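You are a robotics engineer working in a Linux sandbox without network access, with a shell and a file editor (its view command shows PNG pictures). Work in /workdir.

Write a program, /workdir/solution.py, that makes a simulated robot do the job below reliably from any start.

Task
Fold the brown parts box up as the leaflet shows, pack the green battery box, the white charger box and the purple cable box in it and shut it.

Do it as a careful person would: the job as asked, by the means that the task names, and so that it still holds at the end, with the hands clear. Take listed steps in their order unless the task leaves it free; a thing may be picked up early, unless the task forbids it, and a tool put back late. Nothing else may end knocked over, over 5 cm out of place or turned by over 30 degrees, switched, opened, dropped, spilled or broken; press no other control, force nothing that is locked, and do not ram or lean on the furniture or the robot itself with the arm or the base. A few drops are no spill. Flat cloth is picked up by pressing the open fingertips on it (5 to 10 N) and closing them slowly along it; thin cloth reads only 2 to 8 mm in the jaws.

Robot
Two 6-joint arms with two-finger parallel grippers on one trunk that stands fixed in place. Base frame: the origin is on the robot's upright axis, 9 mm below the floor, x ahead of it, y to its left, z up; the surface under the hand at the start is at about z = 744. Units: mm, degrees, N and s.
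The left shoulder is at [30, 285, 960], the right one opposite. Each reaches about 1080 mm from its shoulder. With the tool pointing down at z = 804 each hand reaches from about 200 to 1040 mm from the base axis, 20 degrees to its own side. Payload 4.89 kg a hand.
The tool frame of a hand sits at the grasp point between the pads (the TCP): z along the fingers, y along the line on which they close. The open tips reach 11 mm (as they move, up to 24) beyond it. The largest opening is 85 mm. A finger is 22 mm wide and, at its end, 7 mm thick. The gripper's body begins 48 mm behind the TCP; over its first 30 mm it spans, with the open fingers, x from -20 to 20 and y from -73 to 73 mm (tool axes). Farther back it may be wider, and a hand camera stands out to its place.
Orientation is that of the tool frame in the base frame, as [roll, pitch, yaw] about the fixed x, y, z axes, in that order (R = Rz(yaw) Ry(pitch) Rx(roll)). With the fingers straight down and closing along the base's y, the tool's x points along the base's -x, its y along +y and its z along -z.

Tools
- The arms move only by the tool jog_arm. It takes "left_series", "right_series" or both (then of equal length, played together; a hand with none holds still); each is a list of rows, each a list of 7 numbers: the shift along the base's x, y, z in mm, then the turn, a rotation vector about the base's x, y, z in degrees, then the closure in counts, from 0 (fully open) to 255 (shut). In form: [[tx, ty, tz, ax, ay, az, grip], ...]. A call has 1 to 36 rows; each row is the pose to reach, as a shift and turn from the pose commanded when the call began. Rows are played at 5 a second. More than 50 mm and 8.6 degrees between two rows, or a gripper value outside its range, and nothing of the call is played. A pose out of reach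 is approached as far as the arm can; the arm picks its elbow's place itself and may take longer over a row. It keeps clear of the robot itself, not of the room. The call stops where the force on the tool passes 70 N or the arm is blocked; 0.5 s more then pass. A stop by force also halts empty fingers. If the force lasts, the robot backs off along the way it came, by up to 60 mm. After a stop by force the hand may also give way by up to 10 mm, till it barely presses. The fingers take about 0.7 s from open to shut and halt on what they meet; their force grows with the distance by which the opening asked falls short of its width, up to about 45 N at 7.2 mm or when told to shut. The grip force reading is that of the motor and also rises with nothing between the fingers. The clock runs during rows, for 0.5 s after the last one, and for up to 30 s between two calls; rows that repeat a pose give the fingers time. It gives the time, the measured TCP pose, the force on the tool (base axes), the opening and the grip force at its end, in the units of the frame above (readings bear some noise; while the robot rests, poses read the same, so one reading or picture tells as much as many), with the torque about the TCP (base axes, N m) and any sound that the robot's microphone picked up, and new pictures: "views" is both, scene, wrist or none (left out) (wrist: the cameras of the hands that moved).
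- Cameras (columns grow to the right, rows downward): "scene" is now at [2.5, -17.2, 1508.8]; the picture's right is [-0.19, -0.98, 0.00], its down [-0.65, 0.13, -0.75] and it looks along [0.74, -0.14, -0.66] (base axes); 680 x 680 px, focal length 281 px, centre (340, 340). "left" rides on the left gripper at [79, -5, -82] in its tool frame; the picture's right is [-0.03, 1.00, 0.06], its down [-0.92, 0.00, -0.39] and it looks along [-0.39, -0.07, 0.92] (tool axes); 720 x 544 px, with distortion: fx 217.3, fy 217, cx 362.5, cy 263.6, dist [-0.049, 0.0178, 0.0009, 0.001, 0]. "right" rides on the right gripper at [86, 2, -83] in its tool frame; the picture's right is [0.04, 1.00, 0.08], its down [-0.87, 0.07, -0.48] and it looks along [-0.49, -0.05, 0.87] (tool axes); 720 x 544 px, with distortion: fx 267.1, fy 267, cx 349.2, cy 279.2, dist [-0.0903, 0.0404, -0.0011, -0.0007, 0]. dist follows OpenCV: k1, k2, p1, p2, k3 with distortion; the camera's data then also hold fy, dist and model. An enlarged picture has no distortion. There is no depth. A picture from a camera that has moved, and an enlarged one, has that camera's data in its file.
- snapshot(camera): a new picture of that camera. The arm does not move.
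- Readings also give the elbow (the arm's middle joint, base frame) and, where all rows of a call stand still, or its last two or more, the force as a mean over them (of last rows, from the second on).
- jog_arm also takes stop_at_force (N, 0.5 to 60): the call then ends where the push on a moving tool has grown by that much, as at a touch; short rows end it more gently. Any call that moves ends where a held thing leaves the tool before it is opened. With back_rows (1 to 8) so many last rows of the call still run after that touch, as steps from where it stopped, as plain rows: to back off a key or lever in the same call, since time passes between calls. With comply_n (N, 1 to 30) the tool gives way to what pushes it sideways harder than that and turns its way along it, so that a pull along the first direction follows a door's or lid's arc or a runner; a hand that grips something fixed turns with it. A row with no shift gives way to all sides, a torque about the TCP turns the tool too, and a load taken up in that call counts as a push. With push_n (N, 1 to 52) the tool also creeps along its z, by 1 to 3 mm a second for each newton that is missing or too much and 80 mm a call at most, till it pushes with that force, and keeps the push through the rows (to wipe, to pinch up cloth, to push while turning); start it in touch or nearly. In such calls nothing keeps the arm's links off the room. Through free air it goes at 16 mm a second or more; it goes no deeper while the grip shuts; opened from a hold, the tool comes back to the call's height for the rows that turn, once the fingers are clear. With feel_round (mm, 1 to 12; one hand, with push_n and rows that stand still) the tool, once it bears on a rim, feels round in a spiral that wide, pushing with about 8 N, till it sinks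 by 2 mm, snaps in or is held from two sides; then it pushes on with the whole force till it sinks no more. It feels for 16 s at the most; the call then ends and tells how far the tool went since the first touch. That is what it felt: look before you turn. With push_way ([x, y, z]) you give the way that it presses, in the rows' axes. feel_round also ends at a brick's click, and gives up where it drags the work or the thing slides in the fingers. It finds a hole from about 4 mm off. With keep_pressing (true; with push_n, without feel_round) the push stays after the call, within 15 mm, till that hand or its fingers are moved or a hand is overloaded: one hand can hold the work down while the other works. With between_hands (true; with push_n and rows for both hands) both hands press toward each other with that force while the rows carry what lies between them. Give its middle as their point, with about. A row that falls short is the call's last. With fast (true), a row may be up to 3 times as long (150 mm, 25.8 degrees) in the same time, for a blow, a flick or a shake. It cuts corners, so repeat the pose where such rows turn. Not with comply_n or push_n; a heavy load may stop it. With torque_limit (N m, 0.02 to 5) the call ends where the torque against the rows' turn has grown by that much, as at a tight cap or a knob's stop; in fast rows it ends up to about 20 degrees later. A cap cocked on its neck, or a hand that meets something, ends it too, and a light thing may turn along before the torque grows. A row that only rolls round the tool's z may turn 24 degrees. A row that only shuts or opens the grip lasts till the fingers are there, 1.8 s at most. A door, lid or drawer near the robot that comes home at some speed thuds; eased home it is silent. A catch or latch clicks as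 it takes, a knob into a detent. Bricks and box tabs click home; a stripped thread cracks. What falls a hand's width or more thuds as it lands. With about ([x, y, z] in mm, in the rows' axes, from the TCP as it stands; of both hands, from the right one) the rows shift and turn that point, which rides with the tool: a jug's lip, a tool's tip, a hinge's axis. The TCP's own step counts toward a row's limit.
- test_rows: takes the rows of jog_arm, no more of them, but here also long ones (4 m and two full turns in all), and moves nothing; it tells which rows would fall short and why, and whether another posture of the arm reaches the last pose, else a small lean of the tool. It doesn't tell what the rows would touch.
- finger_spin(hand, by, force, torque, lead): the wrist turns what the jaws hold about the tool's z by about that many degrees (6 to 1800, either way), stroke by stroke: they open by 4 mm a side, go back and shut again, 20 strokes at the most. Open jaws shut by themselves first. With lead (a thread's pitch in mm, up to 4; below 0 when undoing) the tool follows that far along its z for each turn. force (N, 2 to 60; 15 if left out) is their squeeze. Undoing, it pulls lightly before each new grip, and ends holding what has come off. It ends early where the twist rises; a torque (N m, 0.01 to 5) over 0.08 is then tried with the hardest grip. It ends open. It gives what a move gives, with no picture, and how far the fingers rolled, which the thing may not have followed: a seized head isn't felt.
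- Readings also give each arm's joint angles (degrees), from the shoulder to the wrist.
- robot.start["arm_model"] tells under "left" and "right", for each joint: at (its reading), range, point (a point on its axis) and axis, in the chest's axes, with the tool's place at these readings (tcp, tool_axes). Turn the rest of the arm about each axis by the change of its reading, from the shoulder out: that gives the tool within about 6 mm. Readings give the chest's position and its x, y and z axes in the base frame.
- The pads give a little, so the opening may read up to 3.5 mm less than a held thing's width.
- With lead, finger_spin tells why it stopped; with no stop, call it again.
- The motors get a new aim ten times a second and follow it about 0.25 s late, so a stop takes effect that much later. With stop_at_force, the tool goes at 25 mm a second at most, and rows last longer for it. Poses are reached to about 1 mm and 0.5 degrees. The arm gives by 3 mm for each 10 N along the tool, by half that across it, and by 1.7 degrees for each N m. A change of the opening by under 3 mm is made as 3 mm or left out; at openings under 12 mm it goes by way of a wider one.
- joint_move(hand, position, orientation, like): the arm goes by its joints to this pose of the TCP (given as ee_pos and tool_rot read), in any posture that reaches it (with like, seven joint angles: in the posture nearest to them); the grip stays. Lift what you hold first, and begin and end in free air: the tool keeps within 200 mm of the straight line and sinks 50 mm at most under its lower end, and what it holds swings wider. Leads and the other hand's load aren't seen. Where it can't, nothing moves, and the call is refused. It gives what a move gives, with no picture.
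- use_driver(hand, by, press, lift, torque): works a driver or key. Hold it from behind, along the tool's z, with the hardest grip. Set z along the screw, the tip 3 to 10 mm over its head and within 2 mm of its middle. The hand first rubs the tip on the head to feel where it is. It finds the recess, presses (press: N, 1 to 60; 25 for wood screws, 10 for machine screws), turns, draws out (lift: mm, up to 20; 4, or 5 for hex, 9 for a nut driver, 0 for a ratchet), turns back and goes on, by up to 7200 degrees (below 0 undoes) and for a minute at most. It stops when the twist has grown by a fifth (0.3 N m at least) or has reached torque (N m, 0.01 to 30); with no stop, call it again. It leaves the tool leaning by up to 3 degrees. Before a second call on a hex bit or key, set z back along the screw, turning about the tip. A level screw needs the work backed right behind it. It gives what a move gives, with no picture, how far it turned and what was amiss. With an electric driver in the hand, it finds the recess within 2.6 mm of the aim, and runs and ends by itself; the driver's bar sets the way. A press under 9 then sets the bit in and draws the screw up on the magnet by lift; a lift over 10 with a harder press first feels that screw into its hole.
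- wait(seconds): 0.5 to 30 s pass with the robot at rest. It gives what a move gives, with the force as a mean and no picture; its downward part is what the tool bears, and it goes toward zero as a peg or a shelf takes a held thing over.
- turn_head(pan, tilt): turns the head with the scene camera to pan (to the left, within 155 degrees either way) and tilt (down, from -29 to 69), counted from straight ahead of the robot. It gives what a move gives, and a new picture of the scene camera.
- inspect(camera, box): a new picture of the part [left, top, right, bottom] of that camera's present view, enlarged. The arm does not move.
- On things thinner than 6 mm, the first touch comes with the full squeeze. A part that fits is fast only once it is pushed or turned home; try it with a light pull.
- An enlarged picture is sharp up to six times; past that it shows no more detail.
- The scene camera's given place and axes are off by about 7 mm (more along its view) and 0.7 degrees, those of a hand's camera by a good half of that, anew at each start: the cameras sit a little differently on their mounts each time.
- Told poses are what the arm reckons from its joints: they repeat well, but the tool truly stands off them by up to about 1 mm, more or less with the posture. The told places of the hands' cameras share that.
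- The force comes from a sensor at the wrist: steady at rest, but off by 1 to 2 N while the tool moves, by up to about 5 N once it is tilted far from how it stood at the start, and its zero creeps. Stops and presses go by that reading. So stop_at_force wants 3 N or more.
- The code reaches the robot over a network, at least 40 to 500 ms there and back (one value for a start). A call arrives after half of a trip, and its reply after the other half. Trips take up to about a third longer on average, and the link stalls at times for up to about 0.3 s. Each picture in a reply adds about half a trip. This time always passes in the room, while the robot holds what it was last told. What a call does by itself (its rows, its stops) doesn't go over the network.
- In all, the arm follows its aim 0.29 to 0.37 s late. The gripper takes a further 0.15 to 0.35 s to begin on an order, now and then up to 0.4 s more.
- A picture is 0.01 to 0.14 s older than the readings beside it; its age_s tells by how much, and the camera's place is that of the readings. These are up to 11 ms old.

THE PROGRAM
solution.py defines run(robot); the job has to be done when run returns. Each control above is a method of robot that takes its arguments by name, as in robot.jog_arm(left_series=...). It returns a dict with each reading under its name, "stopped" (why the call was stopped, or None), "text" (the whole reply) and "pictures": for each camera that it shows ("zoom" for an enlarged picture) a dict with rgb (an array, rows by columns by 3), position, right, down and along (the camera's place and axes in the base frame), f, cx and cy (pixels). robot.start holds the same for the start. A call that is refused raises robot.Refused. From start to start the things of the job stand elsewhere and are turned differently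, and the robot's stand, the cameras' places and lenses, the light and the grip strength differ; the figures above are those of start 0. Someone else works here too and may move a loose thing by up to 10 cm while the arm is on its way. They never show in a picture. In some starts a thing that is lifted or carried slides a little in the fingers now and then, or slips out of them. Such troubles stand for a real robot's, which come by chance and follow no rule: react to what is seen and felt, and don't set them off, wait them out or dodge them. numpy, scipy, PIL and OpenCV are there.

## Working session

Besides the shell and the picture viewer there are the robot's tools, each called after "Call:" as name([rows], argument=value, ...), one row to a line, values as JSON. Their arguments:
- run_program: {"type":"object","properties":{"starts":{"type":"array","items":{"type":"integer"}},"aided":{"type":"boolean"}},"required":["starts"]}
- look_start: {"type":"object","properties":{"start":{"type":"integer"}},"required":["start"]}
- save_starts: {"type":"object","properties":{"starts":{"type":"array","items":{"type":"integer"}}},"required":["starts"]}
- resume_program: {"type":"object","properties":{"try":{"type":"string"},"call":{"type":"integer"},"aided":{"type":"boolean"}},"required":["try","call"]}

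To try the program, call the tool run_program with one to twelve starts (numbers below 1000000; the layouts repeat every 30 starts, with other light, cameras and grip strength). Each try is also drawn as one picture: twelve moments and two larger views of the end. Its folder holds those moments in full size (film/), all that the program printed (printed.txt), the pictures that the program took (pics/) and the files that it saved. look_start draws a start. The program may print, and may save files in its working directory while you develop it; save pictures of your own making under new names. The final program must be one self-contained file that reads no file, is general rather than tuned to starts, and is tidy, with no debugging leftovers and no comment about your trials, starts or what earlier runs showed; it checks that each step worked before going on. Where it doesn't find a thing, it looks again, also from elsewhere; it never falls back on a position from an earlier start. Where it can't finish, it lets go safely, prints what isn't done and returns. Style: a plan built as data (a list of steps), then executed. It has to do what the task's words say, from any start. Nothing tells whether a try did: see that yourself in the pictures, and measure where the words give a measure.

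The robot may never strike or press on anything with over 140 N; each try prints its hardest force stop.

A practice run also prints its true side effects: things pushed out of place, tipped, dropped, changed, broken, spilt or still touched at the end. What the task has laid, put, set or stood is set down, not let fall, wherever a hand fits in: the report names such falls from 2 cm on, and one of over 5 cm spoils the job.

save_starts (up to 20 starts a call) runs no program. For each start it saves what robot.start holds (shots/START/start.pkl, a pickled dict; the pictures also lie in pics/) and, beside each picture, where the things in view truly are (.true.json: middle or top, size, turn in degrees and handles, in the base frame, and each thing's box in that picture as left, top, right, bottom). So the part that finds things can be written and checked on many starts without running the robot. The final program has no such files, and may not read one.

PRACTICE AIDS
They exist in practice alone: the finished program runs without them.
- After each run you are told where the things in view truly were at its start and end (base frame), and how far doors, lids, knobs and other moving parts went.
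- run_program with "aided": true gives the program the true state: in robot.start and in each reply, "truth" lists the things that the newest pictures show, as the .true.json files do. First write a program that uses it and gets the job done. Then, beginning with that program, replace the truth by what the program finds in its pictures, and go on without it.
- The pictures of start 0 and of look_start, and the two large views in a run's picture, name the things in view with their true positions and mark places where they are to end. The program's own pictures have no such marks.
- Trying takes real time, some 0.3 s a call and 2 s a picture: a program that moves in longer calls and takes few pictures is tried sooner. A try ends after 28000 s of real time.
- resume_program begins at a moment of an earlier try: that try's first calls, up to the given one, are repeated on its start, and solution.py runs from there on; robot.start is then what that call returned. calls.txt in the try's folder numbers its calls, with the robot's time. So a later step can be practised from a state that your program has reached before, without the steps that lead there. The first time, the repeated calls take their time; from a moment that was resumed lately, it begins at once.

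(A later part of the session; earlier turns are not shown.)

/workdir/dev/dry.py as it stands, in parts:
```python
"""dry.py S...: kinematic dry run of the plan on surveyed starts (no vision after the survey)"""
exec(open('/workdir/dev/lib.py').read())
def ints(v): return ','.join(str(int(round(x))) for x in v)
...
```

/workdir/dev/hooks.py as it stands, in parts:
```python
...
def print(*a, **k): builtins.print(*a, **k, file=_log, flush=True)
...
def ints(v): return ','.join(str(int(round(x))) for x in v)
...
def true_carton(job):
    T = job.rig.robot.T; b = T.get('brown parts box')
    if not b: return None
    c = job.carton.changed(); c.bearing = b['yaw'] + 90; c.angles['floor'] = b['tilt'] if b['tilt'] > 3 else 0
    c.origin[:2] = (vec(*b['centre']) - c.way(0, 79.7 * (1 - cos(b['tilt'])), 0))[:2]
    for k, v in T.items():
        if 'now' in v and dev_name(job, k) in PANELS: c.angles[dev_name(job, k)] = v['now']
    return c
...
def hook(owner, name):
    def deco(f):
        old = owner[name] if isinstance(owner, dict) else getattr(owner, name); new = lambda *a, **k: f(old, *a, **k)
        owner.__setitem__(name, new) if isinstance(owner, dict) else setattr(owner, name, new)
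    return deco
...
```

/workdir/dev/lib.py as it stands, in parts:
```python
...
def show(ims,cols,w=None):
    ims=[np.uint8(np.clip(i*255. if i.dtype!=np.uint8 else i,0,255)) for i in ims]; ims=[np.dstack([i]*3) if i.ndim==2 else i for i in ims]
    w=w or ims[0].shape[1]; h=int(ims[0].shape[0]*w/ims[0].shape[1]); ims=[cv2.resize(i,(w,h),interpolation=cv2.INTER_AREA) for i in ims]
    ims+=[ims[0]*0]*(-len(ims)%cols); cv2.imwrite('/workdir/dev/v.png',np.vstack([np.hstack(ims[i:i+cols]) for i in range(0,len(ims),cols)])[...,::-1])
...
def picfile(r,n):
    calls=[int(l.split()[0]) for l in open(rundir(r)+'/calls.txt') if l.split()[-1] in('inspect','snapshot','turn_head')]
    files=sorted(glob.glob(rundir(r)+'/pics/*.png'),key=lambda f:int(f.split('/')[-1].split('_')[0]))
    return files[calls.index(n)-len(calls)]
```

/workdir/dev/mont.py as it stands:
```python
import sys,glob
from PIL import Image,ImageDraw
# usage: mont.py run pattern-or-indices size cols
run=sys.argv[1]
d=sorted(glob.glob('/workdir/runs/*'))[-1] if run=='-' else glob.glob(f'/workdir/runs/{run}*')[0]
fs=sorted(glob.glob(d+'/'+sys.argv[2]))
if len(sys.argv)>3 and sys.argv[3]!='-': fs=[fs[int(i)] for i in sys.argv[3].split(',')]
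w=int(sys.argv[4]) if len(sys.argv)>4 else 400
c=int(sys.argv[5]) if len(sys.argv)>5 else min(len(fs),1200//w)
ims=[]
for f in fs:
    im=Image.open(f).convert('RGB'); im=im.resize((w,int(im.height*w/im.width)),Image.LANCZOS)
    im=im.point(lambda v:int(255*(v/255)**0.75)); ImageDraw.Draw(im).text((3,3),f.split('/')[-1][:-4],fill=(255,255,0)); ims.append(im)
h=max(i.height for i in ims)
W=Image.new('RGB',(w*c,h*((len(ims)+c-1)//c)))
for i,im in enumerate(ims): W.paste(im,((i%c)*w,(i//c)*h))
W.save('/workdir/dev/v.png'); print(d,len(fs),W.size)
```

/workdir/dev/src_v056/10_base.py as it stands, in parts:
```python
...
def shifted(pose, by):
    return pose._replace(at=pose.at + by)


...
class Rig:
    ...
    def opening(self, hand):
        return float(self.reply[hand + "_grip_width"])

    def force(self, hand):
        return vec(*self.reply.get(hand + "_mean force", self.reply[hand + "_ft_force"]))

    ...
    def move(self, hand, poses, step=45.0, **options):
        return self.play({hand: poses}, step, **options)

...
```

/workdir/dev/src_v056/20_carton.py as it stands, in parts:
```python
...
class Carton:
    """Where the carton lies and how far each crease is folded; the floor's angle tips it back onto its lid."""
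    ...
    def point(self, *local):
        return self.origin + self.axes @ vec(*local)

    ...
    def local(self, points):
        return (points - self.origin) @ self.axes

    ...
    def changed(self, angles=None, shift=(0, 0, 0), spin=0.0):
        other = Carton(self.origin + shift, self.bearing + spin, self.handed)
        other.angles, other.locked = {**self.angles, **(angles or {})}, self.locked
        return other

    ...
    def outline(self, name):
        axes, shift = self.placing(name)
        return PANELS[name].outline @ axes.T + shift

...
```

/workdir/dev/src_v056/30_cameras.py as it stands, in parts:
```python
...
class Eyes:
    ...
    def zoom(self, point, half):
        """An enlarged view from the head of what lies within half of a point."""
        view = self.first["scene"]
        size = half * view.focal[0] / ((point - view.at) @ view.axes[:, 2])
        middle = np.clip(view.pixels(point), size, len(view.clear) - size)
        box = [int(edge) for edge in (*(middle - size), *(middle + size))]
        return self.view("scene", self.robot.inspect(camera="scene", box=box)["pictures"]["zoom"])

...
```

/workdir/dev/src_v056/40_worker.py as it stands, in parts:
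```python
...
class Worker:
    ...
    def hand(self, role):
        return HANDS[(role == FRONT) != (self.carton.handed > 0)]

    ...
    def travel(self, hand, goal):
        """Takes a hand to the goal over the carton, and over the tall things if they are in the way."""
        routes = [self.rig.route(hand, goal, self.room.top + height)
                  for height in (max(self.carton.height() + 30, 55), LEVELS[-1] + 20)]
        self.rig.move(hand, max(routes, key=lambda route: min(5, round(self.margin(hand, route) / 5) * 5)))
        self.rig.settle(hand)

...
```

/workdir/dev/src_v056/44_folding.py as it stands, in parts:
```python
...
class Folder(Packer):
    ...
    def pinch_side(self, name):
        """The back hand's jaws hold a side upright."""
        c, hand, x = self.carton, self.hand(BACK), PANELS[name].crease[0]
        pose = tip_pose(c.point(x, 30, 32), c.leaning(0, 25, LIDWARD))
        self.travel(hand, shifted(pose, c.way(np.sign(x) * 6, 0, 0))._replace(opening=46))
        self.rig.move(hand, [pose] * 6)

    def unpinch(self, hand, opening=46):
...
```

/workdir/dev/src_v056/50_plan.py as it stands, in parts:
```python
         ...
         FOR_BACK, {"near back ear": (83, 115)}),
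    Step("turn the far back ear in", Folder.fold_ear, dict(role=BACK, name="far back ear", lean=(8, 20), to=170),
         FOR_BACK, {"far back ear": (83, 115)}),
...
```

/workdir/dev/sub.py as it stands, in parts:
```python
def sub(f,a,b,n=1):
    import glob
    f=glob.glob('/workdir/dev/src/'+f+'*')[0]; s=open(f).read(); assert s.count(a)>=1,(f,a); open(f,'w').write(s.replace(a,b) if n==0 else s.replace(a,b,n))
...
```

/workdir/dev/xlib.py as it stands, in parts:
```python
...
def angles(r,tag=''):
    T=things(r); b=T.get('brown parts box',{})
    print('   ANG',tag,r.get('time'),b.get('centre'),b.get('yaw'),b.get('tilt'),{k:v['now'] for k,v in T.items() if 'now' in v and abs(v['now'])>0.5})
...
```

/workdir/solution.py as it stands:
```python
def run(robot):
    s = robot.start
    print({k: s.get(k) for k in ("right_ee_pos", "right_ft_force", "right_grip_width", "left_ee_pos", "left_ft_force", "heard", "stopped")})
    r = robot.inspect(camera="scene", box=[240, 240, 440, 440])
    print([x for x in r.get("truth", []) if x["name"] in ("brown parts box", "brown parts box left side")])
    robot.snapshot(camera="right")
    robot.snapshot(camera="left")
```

```bash
cd /workdir && ls runs/059_start206/pics; python3 dev/mont.py 059 'pics/*.png' - 450 3; cat dev/lib.py | head -60; cat dev/hooks.py; cat dev/build.py
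```

```text
380_zoom.json
380_zoom.png
381_right.json
381_right.png
382_left.json
382_left.png
/workdir/runs/059_start206 3 (1350, 450)
import glob,pickle,json,time,sys
for f in sorted(glob.glob('/workdir/dev/src/*.py')): exec(compile(open(f).read(),f,'exec'),globals())
np.set_printoptions(precision=1,suppress=True,linewidth=200)
class FakeRobot:
    Refused=KeyError
    def __init__(s,start): s.start=start
def shot(s):
    st=pickle.load(open(f'/workdir/shots/{s}/start.pkl','rb')); T={}
    for f in glob.glob(f'/workdir/shots/{s}/pics/*.true.json'): T.update({t['name']:t for t in json.load(open(f))['things']})
    return Rig(FakeRobot(st)),st,T
def show(ims,cols,w=None):
    ims=[np.uint8(np.clip(i*255. if i.dtype!=np.uint8 else i,0,255)) for i in ims]; ims=[np.dstack([i]*3) if i.ndim==2 else i for i in ims]
    w=w or ims[0].shape[1]; h=int(ims[0].shape[0]*w/ims[0].shape[1]); ims=[cv2.resize(i,(w,h),interpolation=cv2.INTER_AREA) for i in ims]
    ims+=[ims[0]*0]*(-len(ims)%cols); cv2.imwrite('/workdir/dev/v.png',np.vstack([np.hstack(ims[i:i+cols]) for i in range(0,len(ims),cols)])[...,::-1])
def survey_data(s):
    rig,st,T=shot(s); D=pickle.load(open(f'/workdir/runs/026_start{s}/data.pkl','rb')); out=[]
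    for d in D:
        if d[0]=='touch': touch=d[1]; continue
        rig.reply=d[3]; v=View(d[2],d[1],rig); v.tag=d[0]; v.rgb=d[2]['rgb']; out.append(v); T.update(d[4])
    return rig,out,T,touch
SURVEYS=(1,4,7,10,17,20,25)
import os
def calibrated(s):
    rig,V,T,touch=survey_data(s); f=f'/tmp/cal{s}.pkl'
    if not os.path.exists(f):
        c,_=spot_blank(V[:3],740); c.origin[2]=touch-2; c,m=calibrate([v for v in V if v.tag in('look','zoom')],c,True); pickle.dump((c.origin,c.bearing,m),open(f,'wb'))
    o,b,m=pickle.load(open(f,'rb'))
    for v in V: v.mounted(m[v.camera])
    return rig,V,T,Carton(o,b,1 if sin(b)<0 else -1)
def overlay(v,c,rgb=None):
    im=np.uint8(255*((v.rgb if rgb is None else rgb)/255)**.75); p=c.marks()[0]
    for q in v.pixels(p[~c.hides(p,v.at)]): cv2.circle(im,tuple(np.int32(np.clip(q,-99,9999)*8)),10,(255,0,0),-1,cv2.LINE_AA,3)
    return im
def start_balls(rig): return np.vstack([rig.arms[h].balls(rig.aim[h]) for h in HANDS])
def item_err(it,b):
    if it is None: return 'NONE'
    k=int(b['size'][1]>b['size'][0]); return ','.join(f'{x:.0f}' for x in [*(it.at-b['centre'])[:2],wrap(it.bearing-b['yaw']-90*k,180),*(it.size[:2]-sorted(b['size'][:2])[::-1])])
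def ints(v): return ','.join(str(int(round(x))) for x in v)
def staged(s):
    """Folder for a saved start, from its first pictures and the true places"""
    rig,st,T=shot(s); j=Folder(FakeRobot(st)); b=T['brown parts box']; V=list(j.eyes.first.values()); f=f'/tmp/mounts{s}.pkl'
    c=Carton((*b['centre'][:2],b['foot_top_z'][0]),b['yaw']+90,1)
    j.room=Room(V,j.eyes.first['scene'],c); c.handed=1 if heading(c.bearing)@j.room.leftward<0 else -1; j.carton=c
    for n in USUAL_SIZES:
        if n in T:
            t=T[n]; k=int(t['size'][1]>t['size'][0]); j.items[n]=Item(vec(*t['centre'][:2],c.origin[2]),t['yaw']+90*k,vec(*sorted(t['size'][:2])[::-1],t['size'][2]))
    return j
import zlib
_h=open('/workdir/dev/hooks.py').read(); exec(_h[_h.index('def thaw'):_h.index('JOB = [')]); exec(_h[_h.index('def short'):_h.index('def true_carton')])
def rundir(r): return sorted(glob.glob(f'/workdir/runs/{r}')+glob.glob(f'/workdir/runs/{r}_*'))[0]
def state(r,i):
    _,n,j,rig=pickle.loads(zlib.decompress(open(f'{rundir(r)}/state{i}.pkl','rb').read())); j=thaw(j); j.rig=j.eyes.rig=thaw(rig); j.room.__dict__.setdefault('casts',{}); j.room.closer=0; Carton.locked=(); j.__dict__.setdefault('laid_in',set()); j.__dict__.setdefault('slippery',False); j.rig.__dict__.setdefault('knocks',0)
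    for it in (state(r,0) if i else j).items.values(): j.room.mark_low(covered([item_corners(it)[:4]]))
    return j
def dumped(r,f,j):
    """a look/item dump with its views"""
    d=thaw(pickle.load(open(f'{rundir(r)}/{f}.pkl','rb'))); j.rig.reply=d['reply']; V=[]
    for n,cam,p in d['shots']:
        p['rgb']=cv2.imread(picfile(r,n))[...,::-1]; v=j.room.balanced(j.eyes.view('scene' if cam=='zoom' else cam,p)); v.rgb=p['rgb']; V.append(v)
    return d,V

# ======================= DEV HOOKS
import builtins, pickle, base64, traceback, time, zlib, sys
np.set_printoptions(precision=1, suppress=True, linewidth=220)
_log = open('log.txt', 'w')
def print(*a, **k): builtins.print(*a, **k, file=_log, flush=True)
KNOWN = set('stopped text time pictures truth arm_model taken'.split() + ['chest position', 'chest axes', 'head pan, tilt'] + [h + '_' + k for h in HANDS for k in ('ee_pos', 'tool_rot', 'ft_force', 'ft_torque', 'grip_width', 'finger_force', 'joint angles', 'elbow')])
def ints(v): return ','.join(str(int(round(x))) for x in v)
def truth_of(r): return {x['name'].replace('brown parts box ', ''): x for x in r.get('truth', [])}
class Counting:
    def __init__(s, r, n): s._r = r; s.n = n; s.start = r.start; s.Refused = r.Refused; s.T = truth_of(r.start); s.shots = []
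    def __getattr__(s, k):
        f = getattr(s._r, k)
        def call(**kw):
            s.n += 1; r = f(**kw); s.T.update(truth_of(r))
            for cam, p in r.get('pictures', {}).items(): s.shots.append((s.n, cam, {a: b for a, b in p.items() if a != 'rgb'}))
            for key in r:
                if key not in KNOWN and 'joints allow' not in key and 'mean force' not in key and 'times; it' not in key and 'so far' not in key and 'stopped in row' not in key: print('   NOTE', s.n, key[:60], str(r[key])[:70])
            if r.get('stopped') and ('stop_at_force' not in kw or kw['stop_at_force'] > 10): print('   STOP', s.n, r['stopped'][:80])
            return r
        return call
def dev_name(job, k):
    a, b = ('near', 'far') if job.carton.handed > 0 else ('far', 'near')
    return k.replace('right', a).replace('left', b).replace('lid wing', 'wing').replace('lid flap', 'flap')
def short(n): return ''.join(w[0] + 'g' * (w == 'wing') for w in n.split()) if ' ' in n else n
def true_carton(job):
    T = job.rig.robot.T; b = T.get('brown parts box')
    if not b: return None
    c = job.carton.changed(); c.bearing = b['yaw'] + 90; c.angles['floor'] = b['tilt'] if b['tilt'] > 3 else 0
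    c.origin[:2] = (vec(*b['centre']) - c.way(0, 79.7 * (1 - cos(b['tilt'])), 0))[:2]
    for k, v in T.items():
        if 'now' in v and dev_name(job, k) in PANELS: c.angles[dev_name(job, k)] = v['now']
    return c
SHOWN = {}
def freeze(o):
    if isinstance(o, tuple) and hasattr(o, '_fields'): return ('__nt', type(o).__name__, [freeze(v) for v in o])
    if isinstance(o, dict): return {k: freeze(v) for k, v in o.items() if k != 'pictures'}
    if isinstance(o, list): return [freeze(v) for v in o]
    if type(o).__name__ in globals() and hasattr(o, '__dict__'): return ('__ob', type(o).__name__, freeze({k: (v[:, :1] if k == 'clear' else np.float16(np.round(np.minimum(v, 300) / 2) * 2) if k in ('from_tall', 'from_slender') else v) for k, v in o.__dict__.items() if k not in ('robot', 'rig', 'tones')}))
    return o
def thaw(o):
    if isinstance(o, tuple) and len(o) == 3 and isinstance(o[0], str) and o[0] == '__nt': return globals()[o[1]](*[thaw(v) for v in o[2]])
    if isinstance(o, tuple) and len(o) == 3 and isinstance(o[0], str) and o[0] == '__ob':
        c = globals()[o[1]]; x = c.__new__(c); x.__dict__.update(thaw(o[2])); return x
    if isinstance(o, dict): return {k: thaw(v) for k, v in o.items()}
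    if isinstance(o, list): return [thaw(v) for v in o]
    if isinstance(o, np.ndarray) and o.dtype == np.float16: return np.float32(o)
    return o
JOB = [None]
def hook(owner, name):
    def deco(f):
        old = owner[name] if isinstance(owner, dict) else getattr(owner, name); new = lambda *a, **k: f(old, *a, **k)
        owner.__setitem__(name, new) if isinstance(owner, dict) else setattr(owner, name, new)
    return deco
@hook(globals(), 'track')
def _(old, views, carton, loose):
    job = JOB[0]; R = job.rig.robot; t0 = time.process_time(); c = old(views, carton, loose); t = true_carton(job)
    pickle.dump(freeze(dict(shots=R.shots[-len(views):], reply=job.rig.reply, prior=carton, loose=loose, got=c, true=t)), open(f'look{R.n:03d}.pkl', 'wb'))
    ref = t or c; parts = []
    for n in PANELS:
        bad = t and abs(c.angles[n] - t.angles[n]) > (5 if n not in ('wall top', 'inner wall') and t.angles[n] > -3 else 15)
        if abs(ref.angles[n] - SHOWN.get(n, 0)) > 2.5 or (bad and abs(c.angles[n] - SHOWN.get(n + '!', 1e3)) > 4):
            parts.append(f'{short(n)}={ref.angles[n]:.0f}' + (f'!{c.angles[n]:.0f}' if bad else '')); SHOWN[n] = ref.angles[n]; SHOWN[n + '!'] = c.angles[n]
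    err = [*t.local(c.origin)[:2], wrap(c.bearing - t.bearing)] if t else [0, 0, 0]; moved = [*carton.local(c.origin)[:2], wrap(c.bearing - carton.bearing)]; ag = agreement(views, c)
    if parts or np.abs(err).max() > 2.5 or np.abs(moved).max() > 2.5 or ag < .7:
        print(f'  look {R.n} a{ag * 100:.0f}', *(['mv', ints(moved)] if np.abs(moved).max() > 2.5 else []), *(['err', ints(err)] if np.abs(err).max() > 1.5 else []), *parts)
    return t if TRUTH and t else c
@hook(Worker, 'see_item')
def _(old, job, name, views, near=None):
    was = job.items.get(name); it = old(job, name, views, near); R = job.rig.robot; b = R.T.get(name)
    pickle.dump(freeze(dict(shots=R.shots[-len(views):], reply=job.rig.reply, carton=job.carton, items=job.items, near=near, name=name, got=it, true=b)), open(f'item{R.n:03d}{name[0]}.pkl', 'wb'))
    if it is None: print('  item', R.n, name[:6], 'NONE')
    elif b:
        k = int(b['size'][1] > b['size'][0]); e = [*(it.at - b['centre'])[:2], wrap(it.bearing - b['yaw'] - 90 * k, 90), *(it.size[:2] - sorted(b['size'][:2])[::-1])]
        if np.abs(e).max() > (3 if near is not None else 6): print('  item', R.n, name[:6], 'err', ints(e))
    if it is not None and was is not None and norm(was.at - it.at) > 12: print('  item', R.n, name[:6], 'moved', ints((it.at - was.at)[:2]))
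    return it
@hook(Packer, 'pick')
def _(old, job, name, grasp):
    old(job, name, grasp); h = grasp.hand
    print('  pick', job.rig.robot.n, name[:6], *grasp, f"w{width_in(grasp, job.items[name]):.1f} ask{job.rig.aim[h].opening:.1f} got{job.rig.opening(h):.1f} {job.rig.reply[h + '_finger_force']}N")
@hook(Packer, 'slide')
def _(old, job, name): print('  slide', job.rig.robot.n, name[:6]); return old(job, name)
@hook(Folder, 'gently')
def _(old, job, hand, *a):
    try: old(job, hand, *a)
    finally:
        if DEVMARKS:
            job.eyes.zoom(job.carton.point(0, 70, 30), 260); t = true_carton(job)
            print('  mark', job.rig.robot.n, 'F', ints(job.rig.force(hand) @ job.carton.axes), t and ints(job.carton.local(t.origin)[:2]), *(f'{short(n)}={t.angles[n]:.0f}' for n in PANELS if t and abs(t.angles[n] - SHOWN.get(n, 0)) > 5))
class Stop(Exception): pass
Worker.slippery = False; Room.closer = 0
FULL = list(PLAN)
@hook(globals(), 'carry_out')
def _(old, job, step):
    JOB[0] = job; pos = next(k for k, s in enumerate(FULL) if s is step); i = 100 + pos if step.stand == ASKEW else sum(s.stand != ASKEW for s in FULL[:pos]); R = job.rig.robot
    old(job, step); more = ''
    if i == 0: more = f"top {job.room.top:.1f}/{R.T.get('brown parts box', {}).get('foot_top_z', [0])[0]} edge {ints(job.room.point(0, job.room.local(vec(0, 0, 0))[1])[:2])} walls {len(job.room.walls)} handed {job.carton.handed}"
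    if step.skill.__name__.startswith('choose') and job.spot: more = f'spot {ints(job.spot.origin[:2])} {job.spot.bearing:.0f} from {ints(job.carton.origin[:2])} {job.carton.bearing:.0f} aside {[n[:5] for n in job.lying_in(job.work_area(job.spot))]}'
    print(f"[{i} {step.skill.__name__} {R.n} t{job.rig.reply['time']:.0f}]", more)
    open(f'state{i}.pkl', 'wb').write(zlib.compress(pickle.dumps((pos + 1, R.n, freeze(job), freeze(job.rig)))))
    if i == STOP: raise Stop()
@hook(globals(), 'run')
def _(old, robot):
    R = Counting(robot, 0)
    if STATE:
        first, R.n, job, rig = pickle.loads(zlib.decompress(base64.b64decode(STATE))); job = thaw(job); job.rig = job.eyes.rig = thaw(rig); job.rig.robot = job.eyes.robot = R; job.rig.__dict__.setdefault('knocks', 0)
        SHOWN.update(job.carton.angles); del PLAN[:first]; Folder.__init__ = lambda s, r: s.__dict__.update(job.__dict__)
    try: old(R)
    except Stop: pass
    except Exception: print(traceback.format_exc()[-900:])
#!/usr/bin/env python3
"""build.py [--final] [--resume RUNDIRPREFIX STEP] [--stop STEP] [--marks] [--truth] [--extra file]"""
import argparse,glob,base64,pickle,zlib
a=argparse.ArgumentParser(); a.add_argument('--final',action='store_true'); a.add_argument('--truth',action='store_true'); a.add_argument('--resume',nargs=2); a.add_argument('--stop',type=int); a.add_argument('--marks',action='store_true'); a.add_argument('--extra')
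a=a.parse_args()
s=''.join(open(f).read() for f in sorted(glob.glob('/workdir/dev/src/*.py')))
if not a.final:
    st=None
    if a.resume:
        d=sorted(glob.glob(f'/workdir/runs/{a.resume[0]}*'))[0]; raw=open(f'{d}/state{a.resume[1]}.pkl','rb').read(); st=base64.b64encode(raw).decode()
        print('resume',d.split('/')[-1],'call',pickle.loads(zlib.decompress(raw))[1],len(st))
    s+=f"\nSTATE={st!r}\nSTOP={a.stop!r}\nTRUTH={a.truth}\nDEVMARKS={a.marks}\n"+open('/workdir/dev/hooks.py').read()
    if a.extra: s+=open(a.extra).read()
compile(s,'solution.py','exec'); open('/workdir/solution.py','w').write(s)
```

View /workdir/dev/v.png

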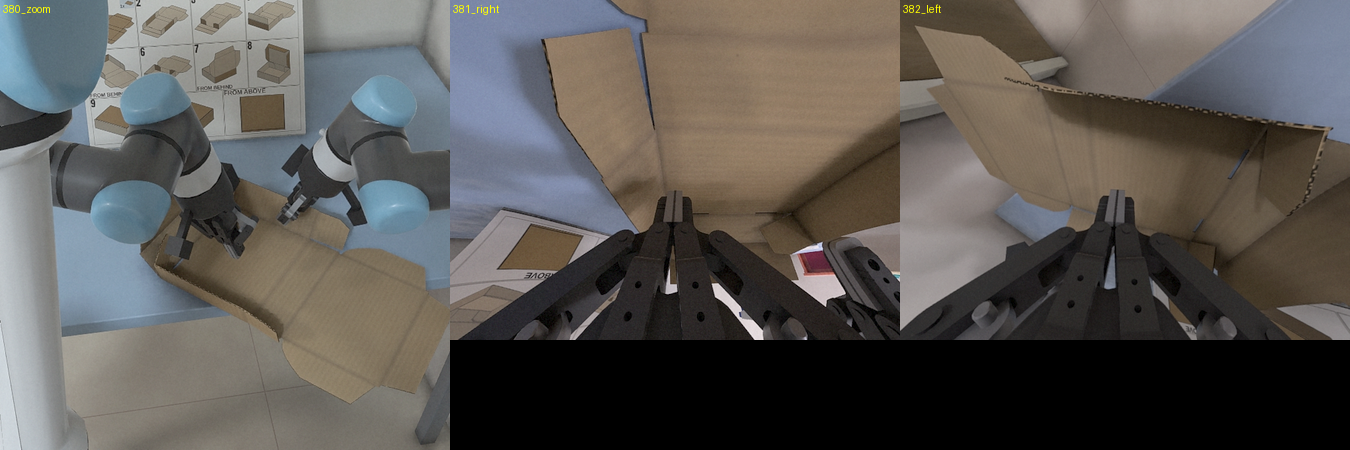

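```bash
cd /workdir && cp dev/final_v056.py solution.py && python3 - <<'E'
import json,cv2,numpy as np
def load(p):
    j=json.load(open(p+'.json')); return cv2.imread(p+'.png'),j
def top(p):
    im,j=load(p); X,Y=np.meshgrid(np.arange(420,800,.5),np.arange(480,0,-.5)); P=np.dstack([X,Y,X*0+742])-j['position']
    z=P@j['along']; u=j['cx']+j['f']*(P@j['right'])/z; v=j['cy']+j['f']*(P@j['down'])/z
    return cv2.remap(im,np.float32(u),np.float32(v),cv2.INTER_LINEAR)
a=top('runs/057_start206/pics/374_zoom'); b=top('runs/059_start206/pics/380_zoom')
g=lambda i:np.float32(i[...,2])-np.float32(i[...,0])
t=g(a)[560:900,330:700]; r=cv2.matchTemplate(g(b)[520:940,270:760],t,cv2.TM_CCOEFF_NORMED); _,m,_,l=cv2.minMaxLoc(r); print('shift mm',(l[0]-60)/2,-(l[1]-40)/2,m)
E
for f in runs/0{33,35,36,39,47,49,51,52}_*/log.txt; do echo -n "$(echo $f | cut -d/ -f2): "; awk '/roll_front_wall/{exit} {print}' $f | grep -oE " (fs|ns)=[0-9!]+" | tr -d '\n'; echo; done 2>/dev/null; sed -n 345,460p dev/src/44_folding.py
```

```text
shift mm 12.0 -0.5 0.9565730690956116
033_start45:  fs=11 ns=78 fs=78 ns=73 fs=74 ns=90 fs=89
033_start48:  fs=11 ns=78 fs=78 ns=72 fs=74 ns=90 fs=89
033_start49:  fs=11 ns=78 fs=79 ns=73 fs=75 ns=90 fs=90
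033_start51:  fs=11 ns=78 fs=78 ns=73 fs=73 ns=90 fs=89
033_start52:  fs=11 ns=77 fs=78 ns=72 fs=74 fs=71 ns=90 fs=89
033_start54:  fs=12 ns=77 fs=78 ns=72 fs=74 ns=90 fs=90
033_start59:  fs=11 ns=78 fs=78 ns=73 fs=74 ns=90 fs=89
033_start60:  fs=11 ns=77 fs=78 ns=72 fs=74 ns=90 fs=89
033_start68:  fs=11 ns=78 fs=78 ns=73 fs=74 ns=90 fs=89
033_start70:  fs=12 ns=77 fs=77 ns=73 fs=73 ns=90 fs=89
033_start92:  fs=11 ns=77 fs=78 ns=72 fs=75 ns=90 fs=89
035_start56:  fs=11 ns=78 fs=79 ns=73 fs=74 ns=70
036_start56:  fs=74 ns=90 fs=89
039_start121:  fs=11!4 ns=77 fs=78 ns=72 fs=74 ns=90 fs=89
039_start122:  fs=11 ns=78
039_start130:  fs=12 ns=77 fs=78 ns=73 fs=73 ns=90 fs=89
039_start132:  fs=11 ns=79 fs=79 ns=74 fs=75 ns=90 fs=90
039_start138:  fs=11 ns=77 fs=78 ns=72 fs=74 ns=90 fs=90
039_start140:  fs=12 ns=77 fs=78 ns=72 fs=74 ns=70 ns=90 fs=89
039_start145:  fs=11 ns=77 fs=78 ns=72 fs=72 ns=90 fs=89
039_start86:  fs=12 ns=77 fs=78 ns=72 fs=74 ns=80 fs=80 ns=90 fs=89
047_start116: 
047_start156:  fs=11 ns=77 fs=78 ns=72 fs=74 ns=90 fs=89
047_start162:  fs=12 ns=79 fs=79 ns=75 fs=74 ns=72 ns=90 fs=89
047_start163:  fs=11 ns=77 fs=78 ns=72 fs=74 ns=90 fs=90
047_start165:  fs=11 ns=78 fs=79 ns=73 fs=75 ns=90 fs=89
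049_*: 
051_start138:  fs=11 ns=77 fs=78 ns=72 fs=73 ns=90 fs=90
051_start153:  fs=11 ns=78 fs=78 ns=73 fs=74 ns=90 fs=89
051_start155:  fs=11 ns=77 fs=78 ns=72 fs=74 ns=90 fs=89
051_start70:  fs=11 ns=77 fs=78 ns=72 fs=74 ns=90 fs=89
052_*: 
                c.locked = [name for name in PANELS if name.endswith(("side", "front ear"))] + ROLLED_WALL
                c.angles.update(dict.fromkeys(c.locked, 90))
                return
        raise Trouble("the tabs did not click")

    def fold_far_wing(self, role, keys, hold):
        """A finger waits under the raised lid's far wing, and the lid is pressed down onto the bench."""
        def poses():
            return {angle: pose for angle, pose in fold_path(self.carton, "far wing", keys).items()
                    if tip_of(pose)[2] - tip_extent(pose.axes, Z) > self.room.top + 3}

        c, hand, holder = self.carton, self.hand(role), self.hand(hold.role)
        axes = c.leaning(*hold.lean)
        arc = [tip_pose(c.changed({"floor": 0, "back wall": raised, "lid": 0}).on("lid", hold.x, hold.y)
                        + Z * (CARD / 2 + tip_extent(axes, Z)), axes)
               for raised in spaced(c.angles["back wall"] + 12, 3, 3)]
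        self.travel(holder, arc[0])
        angle, first = min(poses().items())
        self.travel(hand, shifted(first, c.way(-44, 0, 35)))
        self.rig.move(hand, [shifted(first, c.way(-10, 0, 25)), first])
        self.rig.move(holder, arc)
        self.bear_down(holder, pressing(c, *hold[1:4]), hold.force)
        self.held = hold
        c.angles.update({"floor": 27, "back wall": 27, "lid": 0, "far wing": angle})
        self.look()
        self.bend(hand, "far wing", poses(), c.way(-10, 10, 10))

    def rock_back(self, to):
        """Takes the near wing, sets the carton back on its floor and draws it clear of the bench's edge."""
        self.look("floor")
        c, hand = self.carton, self.hand(BACK)
        pose = tip_pose(c.point(97.5, 225, 22), c.leaning(0, 35, LIDWARD))
        pivot, axis = c.point(0, 79.5, 0), cross(c.way(*LIDWARD), Z)
        path = [Pose(pivot + turn(axis, angle) @ (pose.at - pivot), turn(axis, angle) @ pose.axes, 0)
                for angle in spaced(max(0, c.angles["back wall"] - c.angles["floor"]), c.angles["back wall"] + 11, 4)]
        inward = self.spot.point(*to, 0) - c.origin
        self.travel(hand, path[0]._replace(opening=46))
        self.grip(hand, 0)
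        self.rig.move(hand, [*path, shifted(path[-1], inward)], 15)
        self.unpinch(hand)
        self.carton = c.changed({"floor": 0, "back wall": c.angles["back wall"] + 4}, inward)
        self.park(BACK)
        self.look("back wall")
        if self.room.inside(self.carton.marks()[0]).min() < 8:
            raise Trouble("the carton still stands at the bench's edge")

    def shut(self, x=0, lean_near=0):
        """Swings the lid over against a finger stop, then bends the flap in and lowers it behind the front wall."""
        def behind_lid(swing):
            wall, lean, y = keyed([(10, 10, 52, 262), (40, 40, 52, 258), (82, 75, 58, 240), (117, 89, 60, 205),
                                   (146, 89, 60, 200)], swing)
            bent = c.changed({"back wall": wall, "lid": swing - wall})
            return bearing_on(bent, "lid", x, y, c.leaning(lean_near, lean, LIDWARD))

        def round_corner(swing, flap, opening=48, lever=24):
            """One fingertip lies on the lid and the other on the flap."""
            bent = c.changed({"back wall": 89, "lid": swing - 89, "flap": flap})
            back = np.sqrt(opening ** 2 - (lever * sin(flap)) ** 2) - lever * cos(flap)
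            on_flap, on_lid = bent.on("flap", 0, 283.7 + lever), bent.on("lid", 0, 283.7 - back)
            _, along, up = (on_lid - on_flap) @ c.axes
            axes = c.leaning(0, -atan2(up, along))
            return tip_pose((on_flap + on_lid - axes[:, 2] * CARD) / 2, axes, opening)

        self.close_in(FRONT, 0, -100, (0, -28, FRONTWARD))
        c, front, back = self.carton, self.hand(FRONT), self.hand(BACK)
        stop = bearing_on(c, "front wall", 0, -118, c.leaning(0, -28, FRONTWARD))
        stop = tip_pose(tip_of(stop), stop.axes, 70)
        self.travel(front, shifted(stop, c.way(0, -15, 0)))
        self.rig.move(front, [stop], 5)
        swings = spaced(min(20, c.angles["back wall"] - 10), 146, 5)
        self.travel(back, shifted(behind_lid(swings[0]), c.way(0, 50, 0)))
        self.rig.move(back, [behind_lid(swing) for swing in swings if swing < 95])
        self.gently(back, [behind_lid(swing) for swing in swings if swing >= 95], 15, 15)
        c.angles.update({"back wall": 89, "lid": 57})
        self.rig.move(front, [shifted(stop, c.way(0, -70, 20))])
        self.travel(front, round_corner(138, 45))
        self.rig.move(front, [round_corner(swing, 45) for swing in spaced(138, 148, 3)])
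        stop = bearing_on(c, "back wall", 0, 120, c.leaning(lean_near, 50, LIDWARD))
        self.rig.move(back, [shifted(behind_lid(146), c.way(0, 15, 10)), shifted(stop, c.way(0, 15, 35)),
                             shifted(stop, c.way(0, 10, 0)), stop], 15)
        tuck = [(0, 148, 45), (10, 155, 105), (17, 167.5, 105), (28, 171, -20), (35, 180.5, -20)]
        self.gently(front, [round_corner(*keyed(tuck, row)) for row in range(38)], 10, 15)
        self.rise(front, 120)
        self.rig.move(back, [shifted(stop, c.way(0, 40, 40))])
        self.carton = c.changed({"back wall": 88, "lid": 93, "flap": 87, "near wing": 90, "far wing": 92},
                                c.way(0, -6, 0))

    def let_go(self):
        """Backs off from what stopped a move, puts back what is carried, and takes both hands out of the work."""
        with suppress(Trouble):
            self.rig.back_off()
        if self.rig.carrying:
            with suppress(Trouble):
                self.put_back()
        for hand in sorted(HANDS, key=lambda hand: bool(self.held) and hand == self.hand(self.held.role)):
            with suppress(Trouble):
                self.withdraw(hand)
        self.held = None

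    def withdraw(self, hand):
        if 0.7 < self.rig.opening(hand) < 20:
            self.grip(hand, 30)
        tip = tip_of(self.rig.aim[hand])
        if self.room and self.room.inside(tip) < 0 and tip[2] < self.room.top + 45:
            self.rig.move(hand, [shifted(self.rig.aim[hand], -self.room.inward * 30)], 12)
        self.rise(hand, 80)
```

```bash
cd /workdir && sed -n '/^class Rig/,$p' dev/src/10_base.py; sed -n '/def drawn_in/,/^$/p' dev/src/10_base.py; cat > /tmp/o.py <<'E'
exec(open('/workdir/dev/lib.py').read())
def proj(p,P):
    j=json.load(open(p+'.json')); P=P-j['position']; z=P@j['along']; return np.c_[j['cx']+j['f']*(P@j['right'])/z, j['cy']+j['f']*(P@j['down'])/z]
ims=[]
for p,x in (('runs/057_start206/pics/374_zoom',600),('runs/059_start206/pics/380_zoom',612)):
    im=cv2.imread(p+'.png')[...,::-1]; c=Carton((x,353,741),177+90,1)
    m=proj(p,np.array([c.point(-100,110,20)]))[0]; j=json.load(open(p+'.json')); s=5*1009.8/j['f']
    M=np.float32([[s,0,300-s*m[0]],[0,s,250-s*m[1]]]); im=cv2.warpAffine(np.uint8(255*(im/255)**.7),M,(600,500),flags=cv2.INTER_CUBIC)
    for a,col in ((62,(255,0,0)),(74,(0,255,0))):
        q=proj(p,c.changed({'far side':a,'far back ear':-6}).outline('far back ear'))*s+M[:,2]
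        cv2.polylines(im,[np.int32(q)],True,col,1,cv2.LINE_AA)
    ims.append(im)
show(ims,2)
E
python3 /tmp/o.py
```

```text
class Rig:
    """Moves the hands through absolute poses and keeps the newest readings."""

    def __init__(self, robot):
        self.robot = robot
        self.reply = robot.start
        self.arms = {hand: Arm(hand, robot.start) for hand in HANDS}
        self.aim = {hand: self.pose(hand) for hand in HANDS}
        self.carrying, self.clicks, self.knocks, self.way_back = None, 0, 0, {}

    def note(self, reply):
        self.reply = reply
        self.clicks += str(reply.get("heard")).count("click")
        self.knocks += "leant on" in reply["text"]

    def pose(self, hand):
        axes = Rotation.from_euler("xyz", self.reply[hand + "_tool_rot"], degrees=True).as_matrix()
        return Pose(vec(*self.reply[hand + "_ee_pos"]), axes, min(self.opening(hand), FULL_OPENING))

    def opening(self, hand):
        return float(self.reply[hand + "_grip_width"])

    def force(self, hand):
        return vec(*self.reply.get(hand + "_mean force", self.reply[hand + "_ft_force"]))

    def rest(self, seconds=0.5):
        self.note(self.robot.wait(seconds=seconds))

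    def rows(self, hand, poses, step):
        """The poses, filled in so that no row is longer than step or turns too far."""
        rows, last = [], self.aim[hand]
        for pose in poses:
            spin = turn_between(last.axes, pose.axes)
            count = int(np.ceil(max(norm(pose.at - last.at) / step, norm(spin) / 8, 1e-3)))
            for share in np.arange(1, count + 1) / count:
                rows.append(Pose(last.at + (pose.at - last.at) * share,
                                 turn(spin, norm(spin) * share) @ last.axes, pose.opening))
            last = pose
        return rows

    def play(self, paths, step=45.0, **options):
        """Runs the hands along their paths; true if a touch that was asked for ended the move."""
        rows = {hand: self.rows(hand, poses, step) for hand, poses in paths.items()}
        count = max(map(len, rows.values()))
        rows = {hand: [self.aim[hand], *r, *r[-1:] * (count - len(r))] for hand, r in rows.items()}
        self.way_back = {}
        for first in range(0, count, 36):
            parts, series = {hand: r[first:first + 37] for hand, r in rows.items()}, {}
            for hand, (origin, *part) in parts.items():
                series[hand + "_series"] = [
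                    [*(p.at - origin.at).tolist(), *turn_between(origin.axes, p.axes).tolist(),
                     int(round(255 * (1 - p.opening / FULL_OPENING)))] for p in part]
            self.note(self.robot.jog_arm(**series, **options))
            why = self.reply["stopped"] or ("out of reach" if "out of reach" in self.reply["text"] else "")
            for hand, part in parts.items():
                self.aim[hand] = self.pose(hand)._replace(opening=part[-1].opening) if why else part[-1]
            if not why:
                continue
            done = first + min(np.argmin([norm(pose.at - self.aim[hand].at) for pose in part])
                               for hand, part in parts.items())
            self.way_back = {hand: r[done::-1][:7] for hand, r in rows.items()}
            if "stop_at_force" in options and "force" in why:
                return True
            if "left the tool" not in why:
                raise Trouble(f"a move of the {' and '.join(rows)} hand fell short: {why}")
            if self.carrying in rows:
                raise Slipped("it slipped out of the fingers")
            return self.play({hand: r[max(done, 1):] for hand, r in rows.items()}, step, **options)
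        return False

    def back_off(self):
        """Goes back a little the way that a stopped move came."""
        if self.way_back:
            self.play(self.way_back, 20)

    def move(self, hand, poses, step=45.0, **options):
        return self.play({hand: poses}, step, **options)

    def settle(self, hand):
        """In free air the aim is where the hand stands, even after a stop has shifted it."""
        pose = self.pose(hand)
        if norm(pose.at - self.aim[hand].at) > 2.5 or norm(turn_between(pose.axes, self.aim[hand].axes)) > 1.5:
            self.rest()
            self.aim[hand] = self.pose(hand)._replace(opening=self.aim[hand].opening)

    def route(self, hand, goal, height):
        """Up until all of the hand is above a height, across, and down to the goal."""
        arm = self.arms[hand]
        up, over = (arm.drawn_in(shifted(pose, Z * max(0, height - (hand_balls(pose) @ (0, 0, 1, -1)).min())))
                    for pose in (self.aim[hand], goal))
        return [up, *arm.glide(up, over, int(max(norm(over.at - up.at) / 44, arm.spin(up, over) / 7)) + 1), goal]
    def drawn_in(self, pose):
        """The pose, moved toward the shoulder if it is beyond the stretched arm."""
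        while self.solve(pose)[1] < 9:
            pose = shifted(pose, 3 * unit((self.base - pose.at) * (1, 1, 0)))
        return pose
```

View /workdir/dev/v.png

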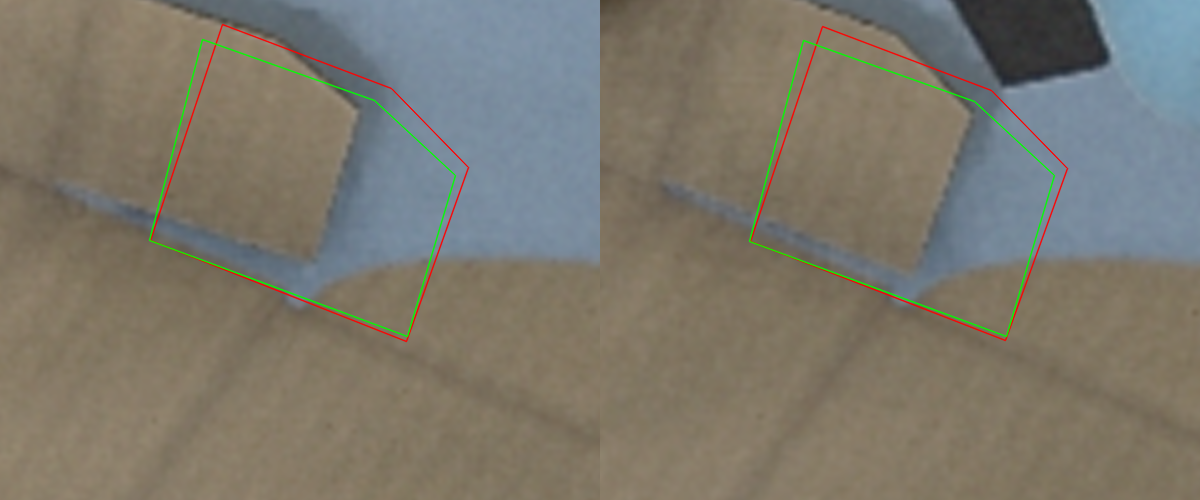

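```bash
cd /workdir; for d in runs/056_* runs/057_*; do grep -v "folded, packed" $d/printed.txt | cut -c1-130 | sed "s#^#${d#runs/} #" | grep -v start206; done; cat dev/sub.py; grep -n "opening(" dev/src/*.py; python3 - <<'E'
import pickle,glob,collections
c=collections.Counter()
for f in glob.glob('/workdir/runs/0[345]*/look*.pkl'):
    try: r=pickle.load(open(f,'rb'))['reply']
    except Exception: continue
    for h in ('left','right'):
        w=r[h+'_grip_width']
        if w<5: c[round(w,1)]+=1
print(sorted(c.items()))
E
grep -hE "w[=: ]+[01]\.[0-9]" runs/01[5-9]*/log.txt runs/02[0-5]*/log.txt | grep -vE "w[=: ]+0\.[0-3].*w[=: ]+0\.[0-3]" | cut -c1-170 | head -12
```

```text
056_start166 pack the purple cable box: the jaws did not meet the purple cable box
056_start173 roll the inner wall over the ears: the front wall stands at 47 degrees
056_start173 roll the inner wall over the ears: the front wall stands at 48 degrees
056_start173 pack the white charger box: it slipped out of the fingers
056_start175 pack the white charger box: the jaws did not meet the white charger box
056_start186 pack the green battery box: the jaws did not meet the green battery box
057_start187 pack the green battery box: it slipped out of the fingers
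057_start197 pack the white charger box: the jaws did not meet the white charger box
def sub(f,a,b,n=1):
    import glob
    f=glob.glob('/workdir/dev/src/'+f+'*')[0]; s=open(f).read(); assert s.count(a)>=1,(f,a); open(f,'w').write(s.replace(a,b) if n==0 else s.replace(a,b,n))
def between(f,a,b,new):
    import glob
    f=glob.glob('/workdir/dev/src/'+f+'*')[0]; s=open(f).read(); i=s.index(a); j=s.index(b,i+1) if b else len(s); open(f,'w').write(s[:i]+new+s[j:])
dev/src/10_base.py:247:        return Pose(vec(*self.reply[hand + "_ee_pos"]), axes, min(self.opening(hand), FULL_OPENING))
dev/src/10_base.py:249:    def opening(self, hand):
dev/src/42_packing.py:130:            if self.rig.opening(hand) > asked + 2.3:
dev/src/42_packing.py:184:        self.grip(hand, min(self.rig.opening(hand) + 9, FULL_OPENING))
dev/src/44_folding.py:445:        if 0.7 < self.rig.opening(hand) < 20:
[(0.0, 5363)]
```

```bash
cd /workdir && python3 - <<'E'
import re
for d in ('056_start173',):
    L=[l.split() for l in open(f'runs/{d}/calls.txt')]
    run=0
    for i,l in enumerate(L):
        if l[3] in('jog_arm','wait'): run+=1
        else:
            if run>=16: print(d,'long run',int(l[0])-run,l[0],l[1])
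            run=0
E
sed -n '/def picfile/,/^def /p' dev/lib.py; grep -hiE "pinch" runs/01[5-9]*/log.txt runs/02[0-5]*/log.txt | cut -c1-200 | head -6
```

```text
056_start173 long run 179 200 327.7
056_start173 long run 214 234 386.0
def picfile(r,n):
    calls=[int(l.split()[0]) for l in open(rundir(r)+'/calls.txt') if l.split()[-1] in('inspect','snapshot','turn_head')]
    files=sorted(glob.glob(rundir(r)+'/pics/*.png'),key=lambda f:int(f.split('/')[-1].split('_')[0]))
    return files[calls.index(n)-len(calls)]
```

```bash
cd /workdir && cat > /tmp/o.py <<'E'
exec(open('/workdir/dev/lib.py').read())
ims=[cv2.imread(picfile('056_start173',n))[...,::-1] for n in (176,200,211)]
show([np.uint8(255*(i/255)**.7) for i in ims],3,450)
E
python3 /tmp/o.py
```

```text
(no output)
```

View /workdir/dev/v.png

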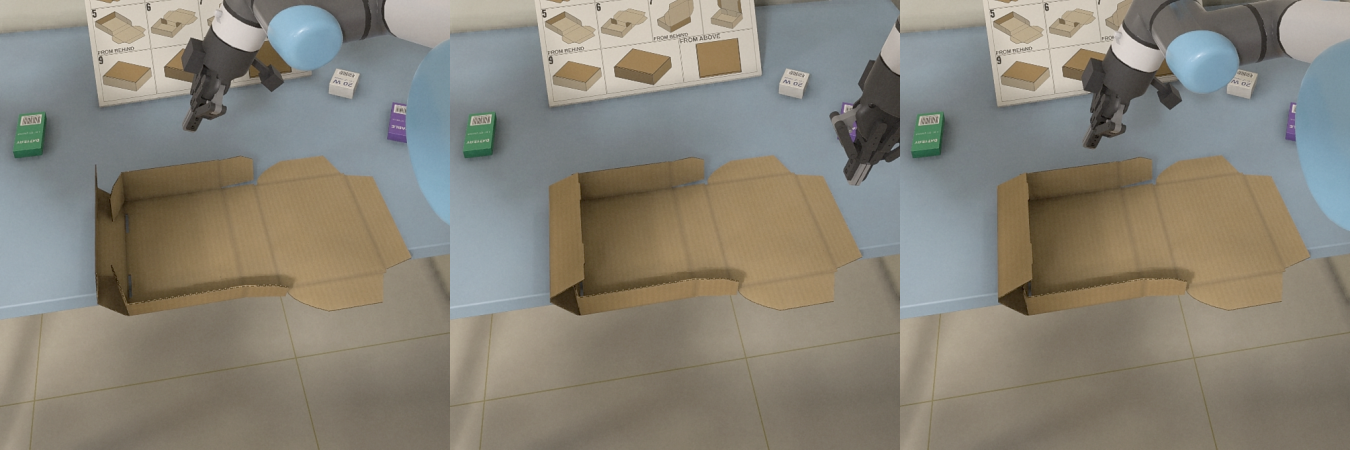

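```bash
cd /workdir/dev && python3 - <<'E'
from sub import *
sub('44','''        self.travel(hand, shifted(pose, c.way(np.sign(x) * 6, 0, 0))._replace(opening=46))
        self.rig.move(hand, [pose] * 6)
''','''        self.travel(hand, shifted(pose, c.way(np.sign(x) * 15, 0, 0))._replace(opening=64))
        self.rig.move(hand, [pose] * 6, 6)
''')
E
cat > e10.py <<'E'

@hook(Folder, 'pinch_side')
def _(old, job, name):
    h = job.hand(BACK); was = true_carton(job)
    try: old(job, name)
    finally:
        w = job.rig.opening(h); f = job.rig.force(h); ff = job.rig.reply[h + '_finger_force']
        job.eyes.zoom(job.carton.point(0, 70, 30), 260); t = true_carton(job)
        print('  PINCH', name, 'w', w, 'N', ff, 'F', ints(f), 'angle', round(was.angles[name]), round(t.angles[name]), 'at', ints(job.carton.local(t.origin)[:2]))
E
python3 build.py --extra e10.py; sed -n '/^def tip_pose/,/^def hand_balls/p' src/10_base.py
```

```text
def tip_pose(tip, axes, opening=0.0):
    return Pose(tip - axes[:, 2] * tip_length(opening), axes, opening)


def tip_of(pose):
    return pose.at + pose.axes[:, 2] * tip_length(pose.opening)


def tip_extent(axes, way):
    """How far the shut fingertips stand out from their middle in that direction."""
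    return PAD_HALF_WIDTH * abs(axes[:, 0] @ way) + FINGER_THICKNESS * abs(axes[:, 1] @ way)


def shifted(pose, by):
    return pose._replace(at=pose.at + by)


def hand_balls(pose):
```

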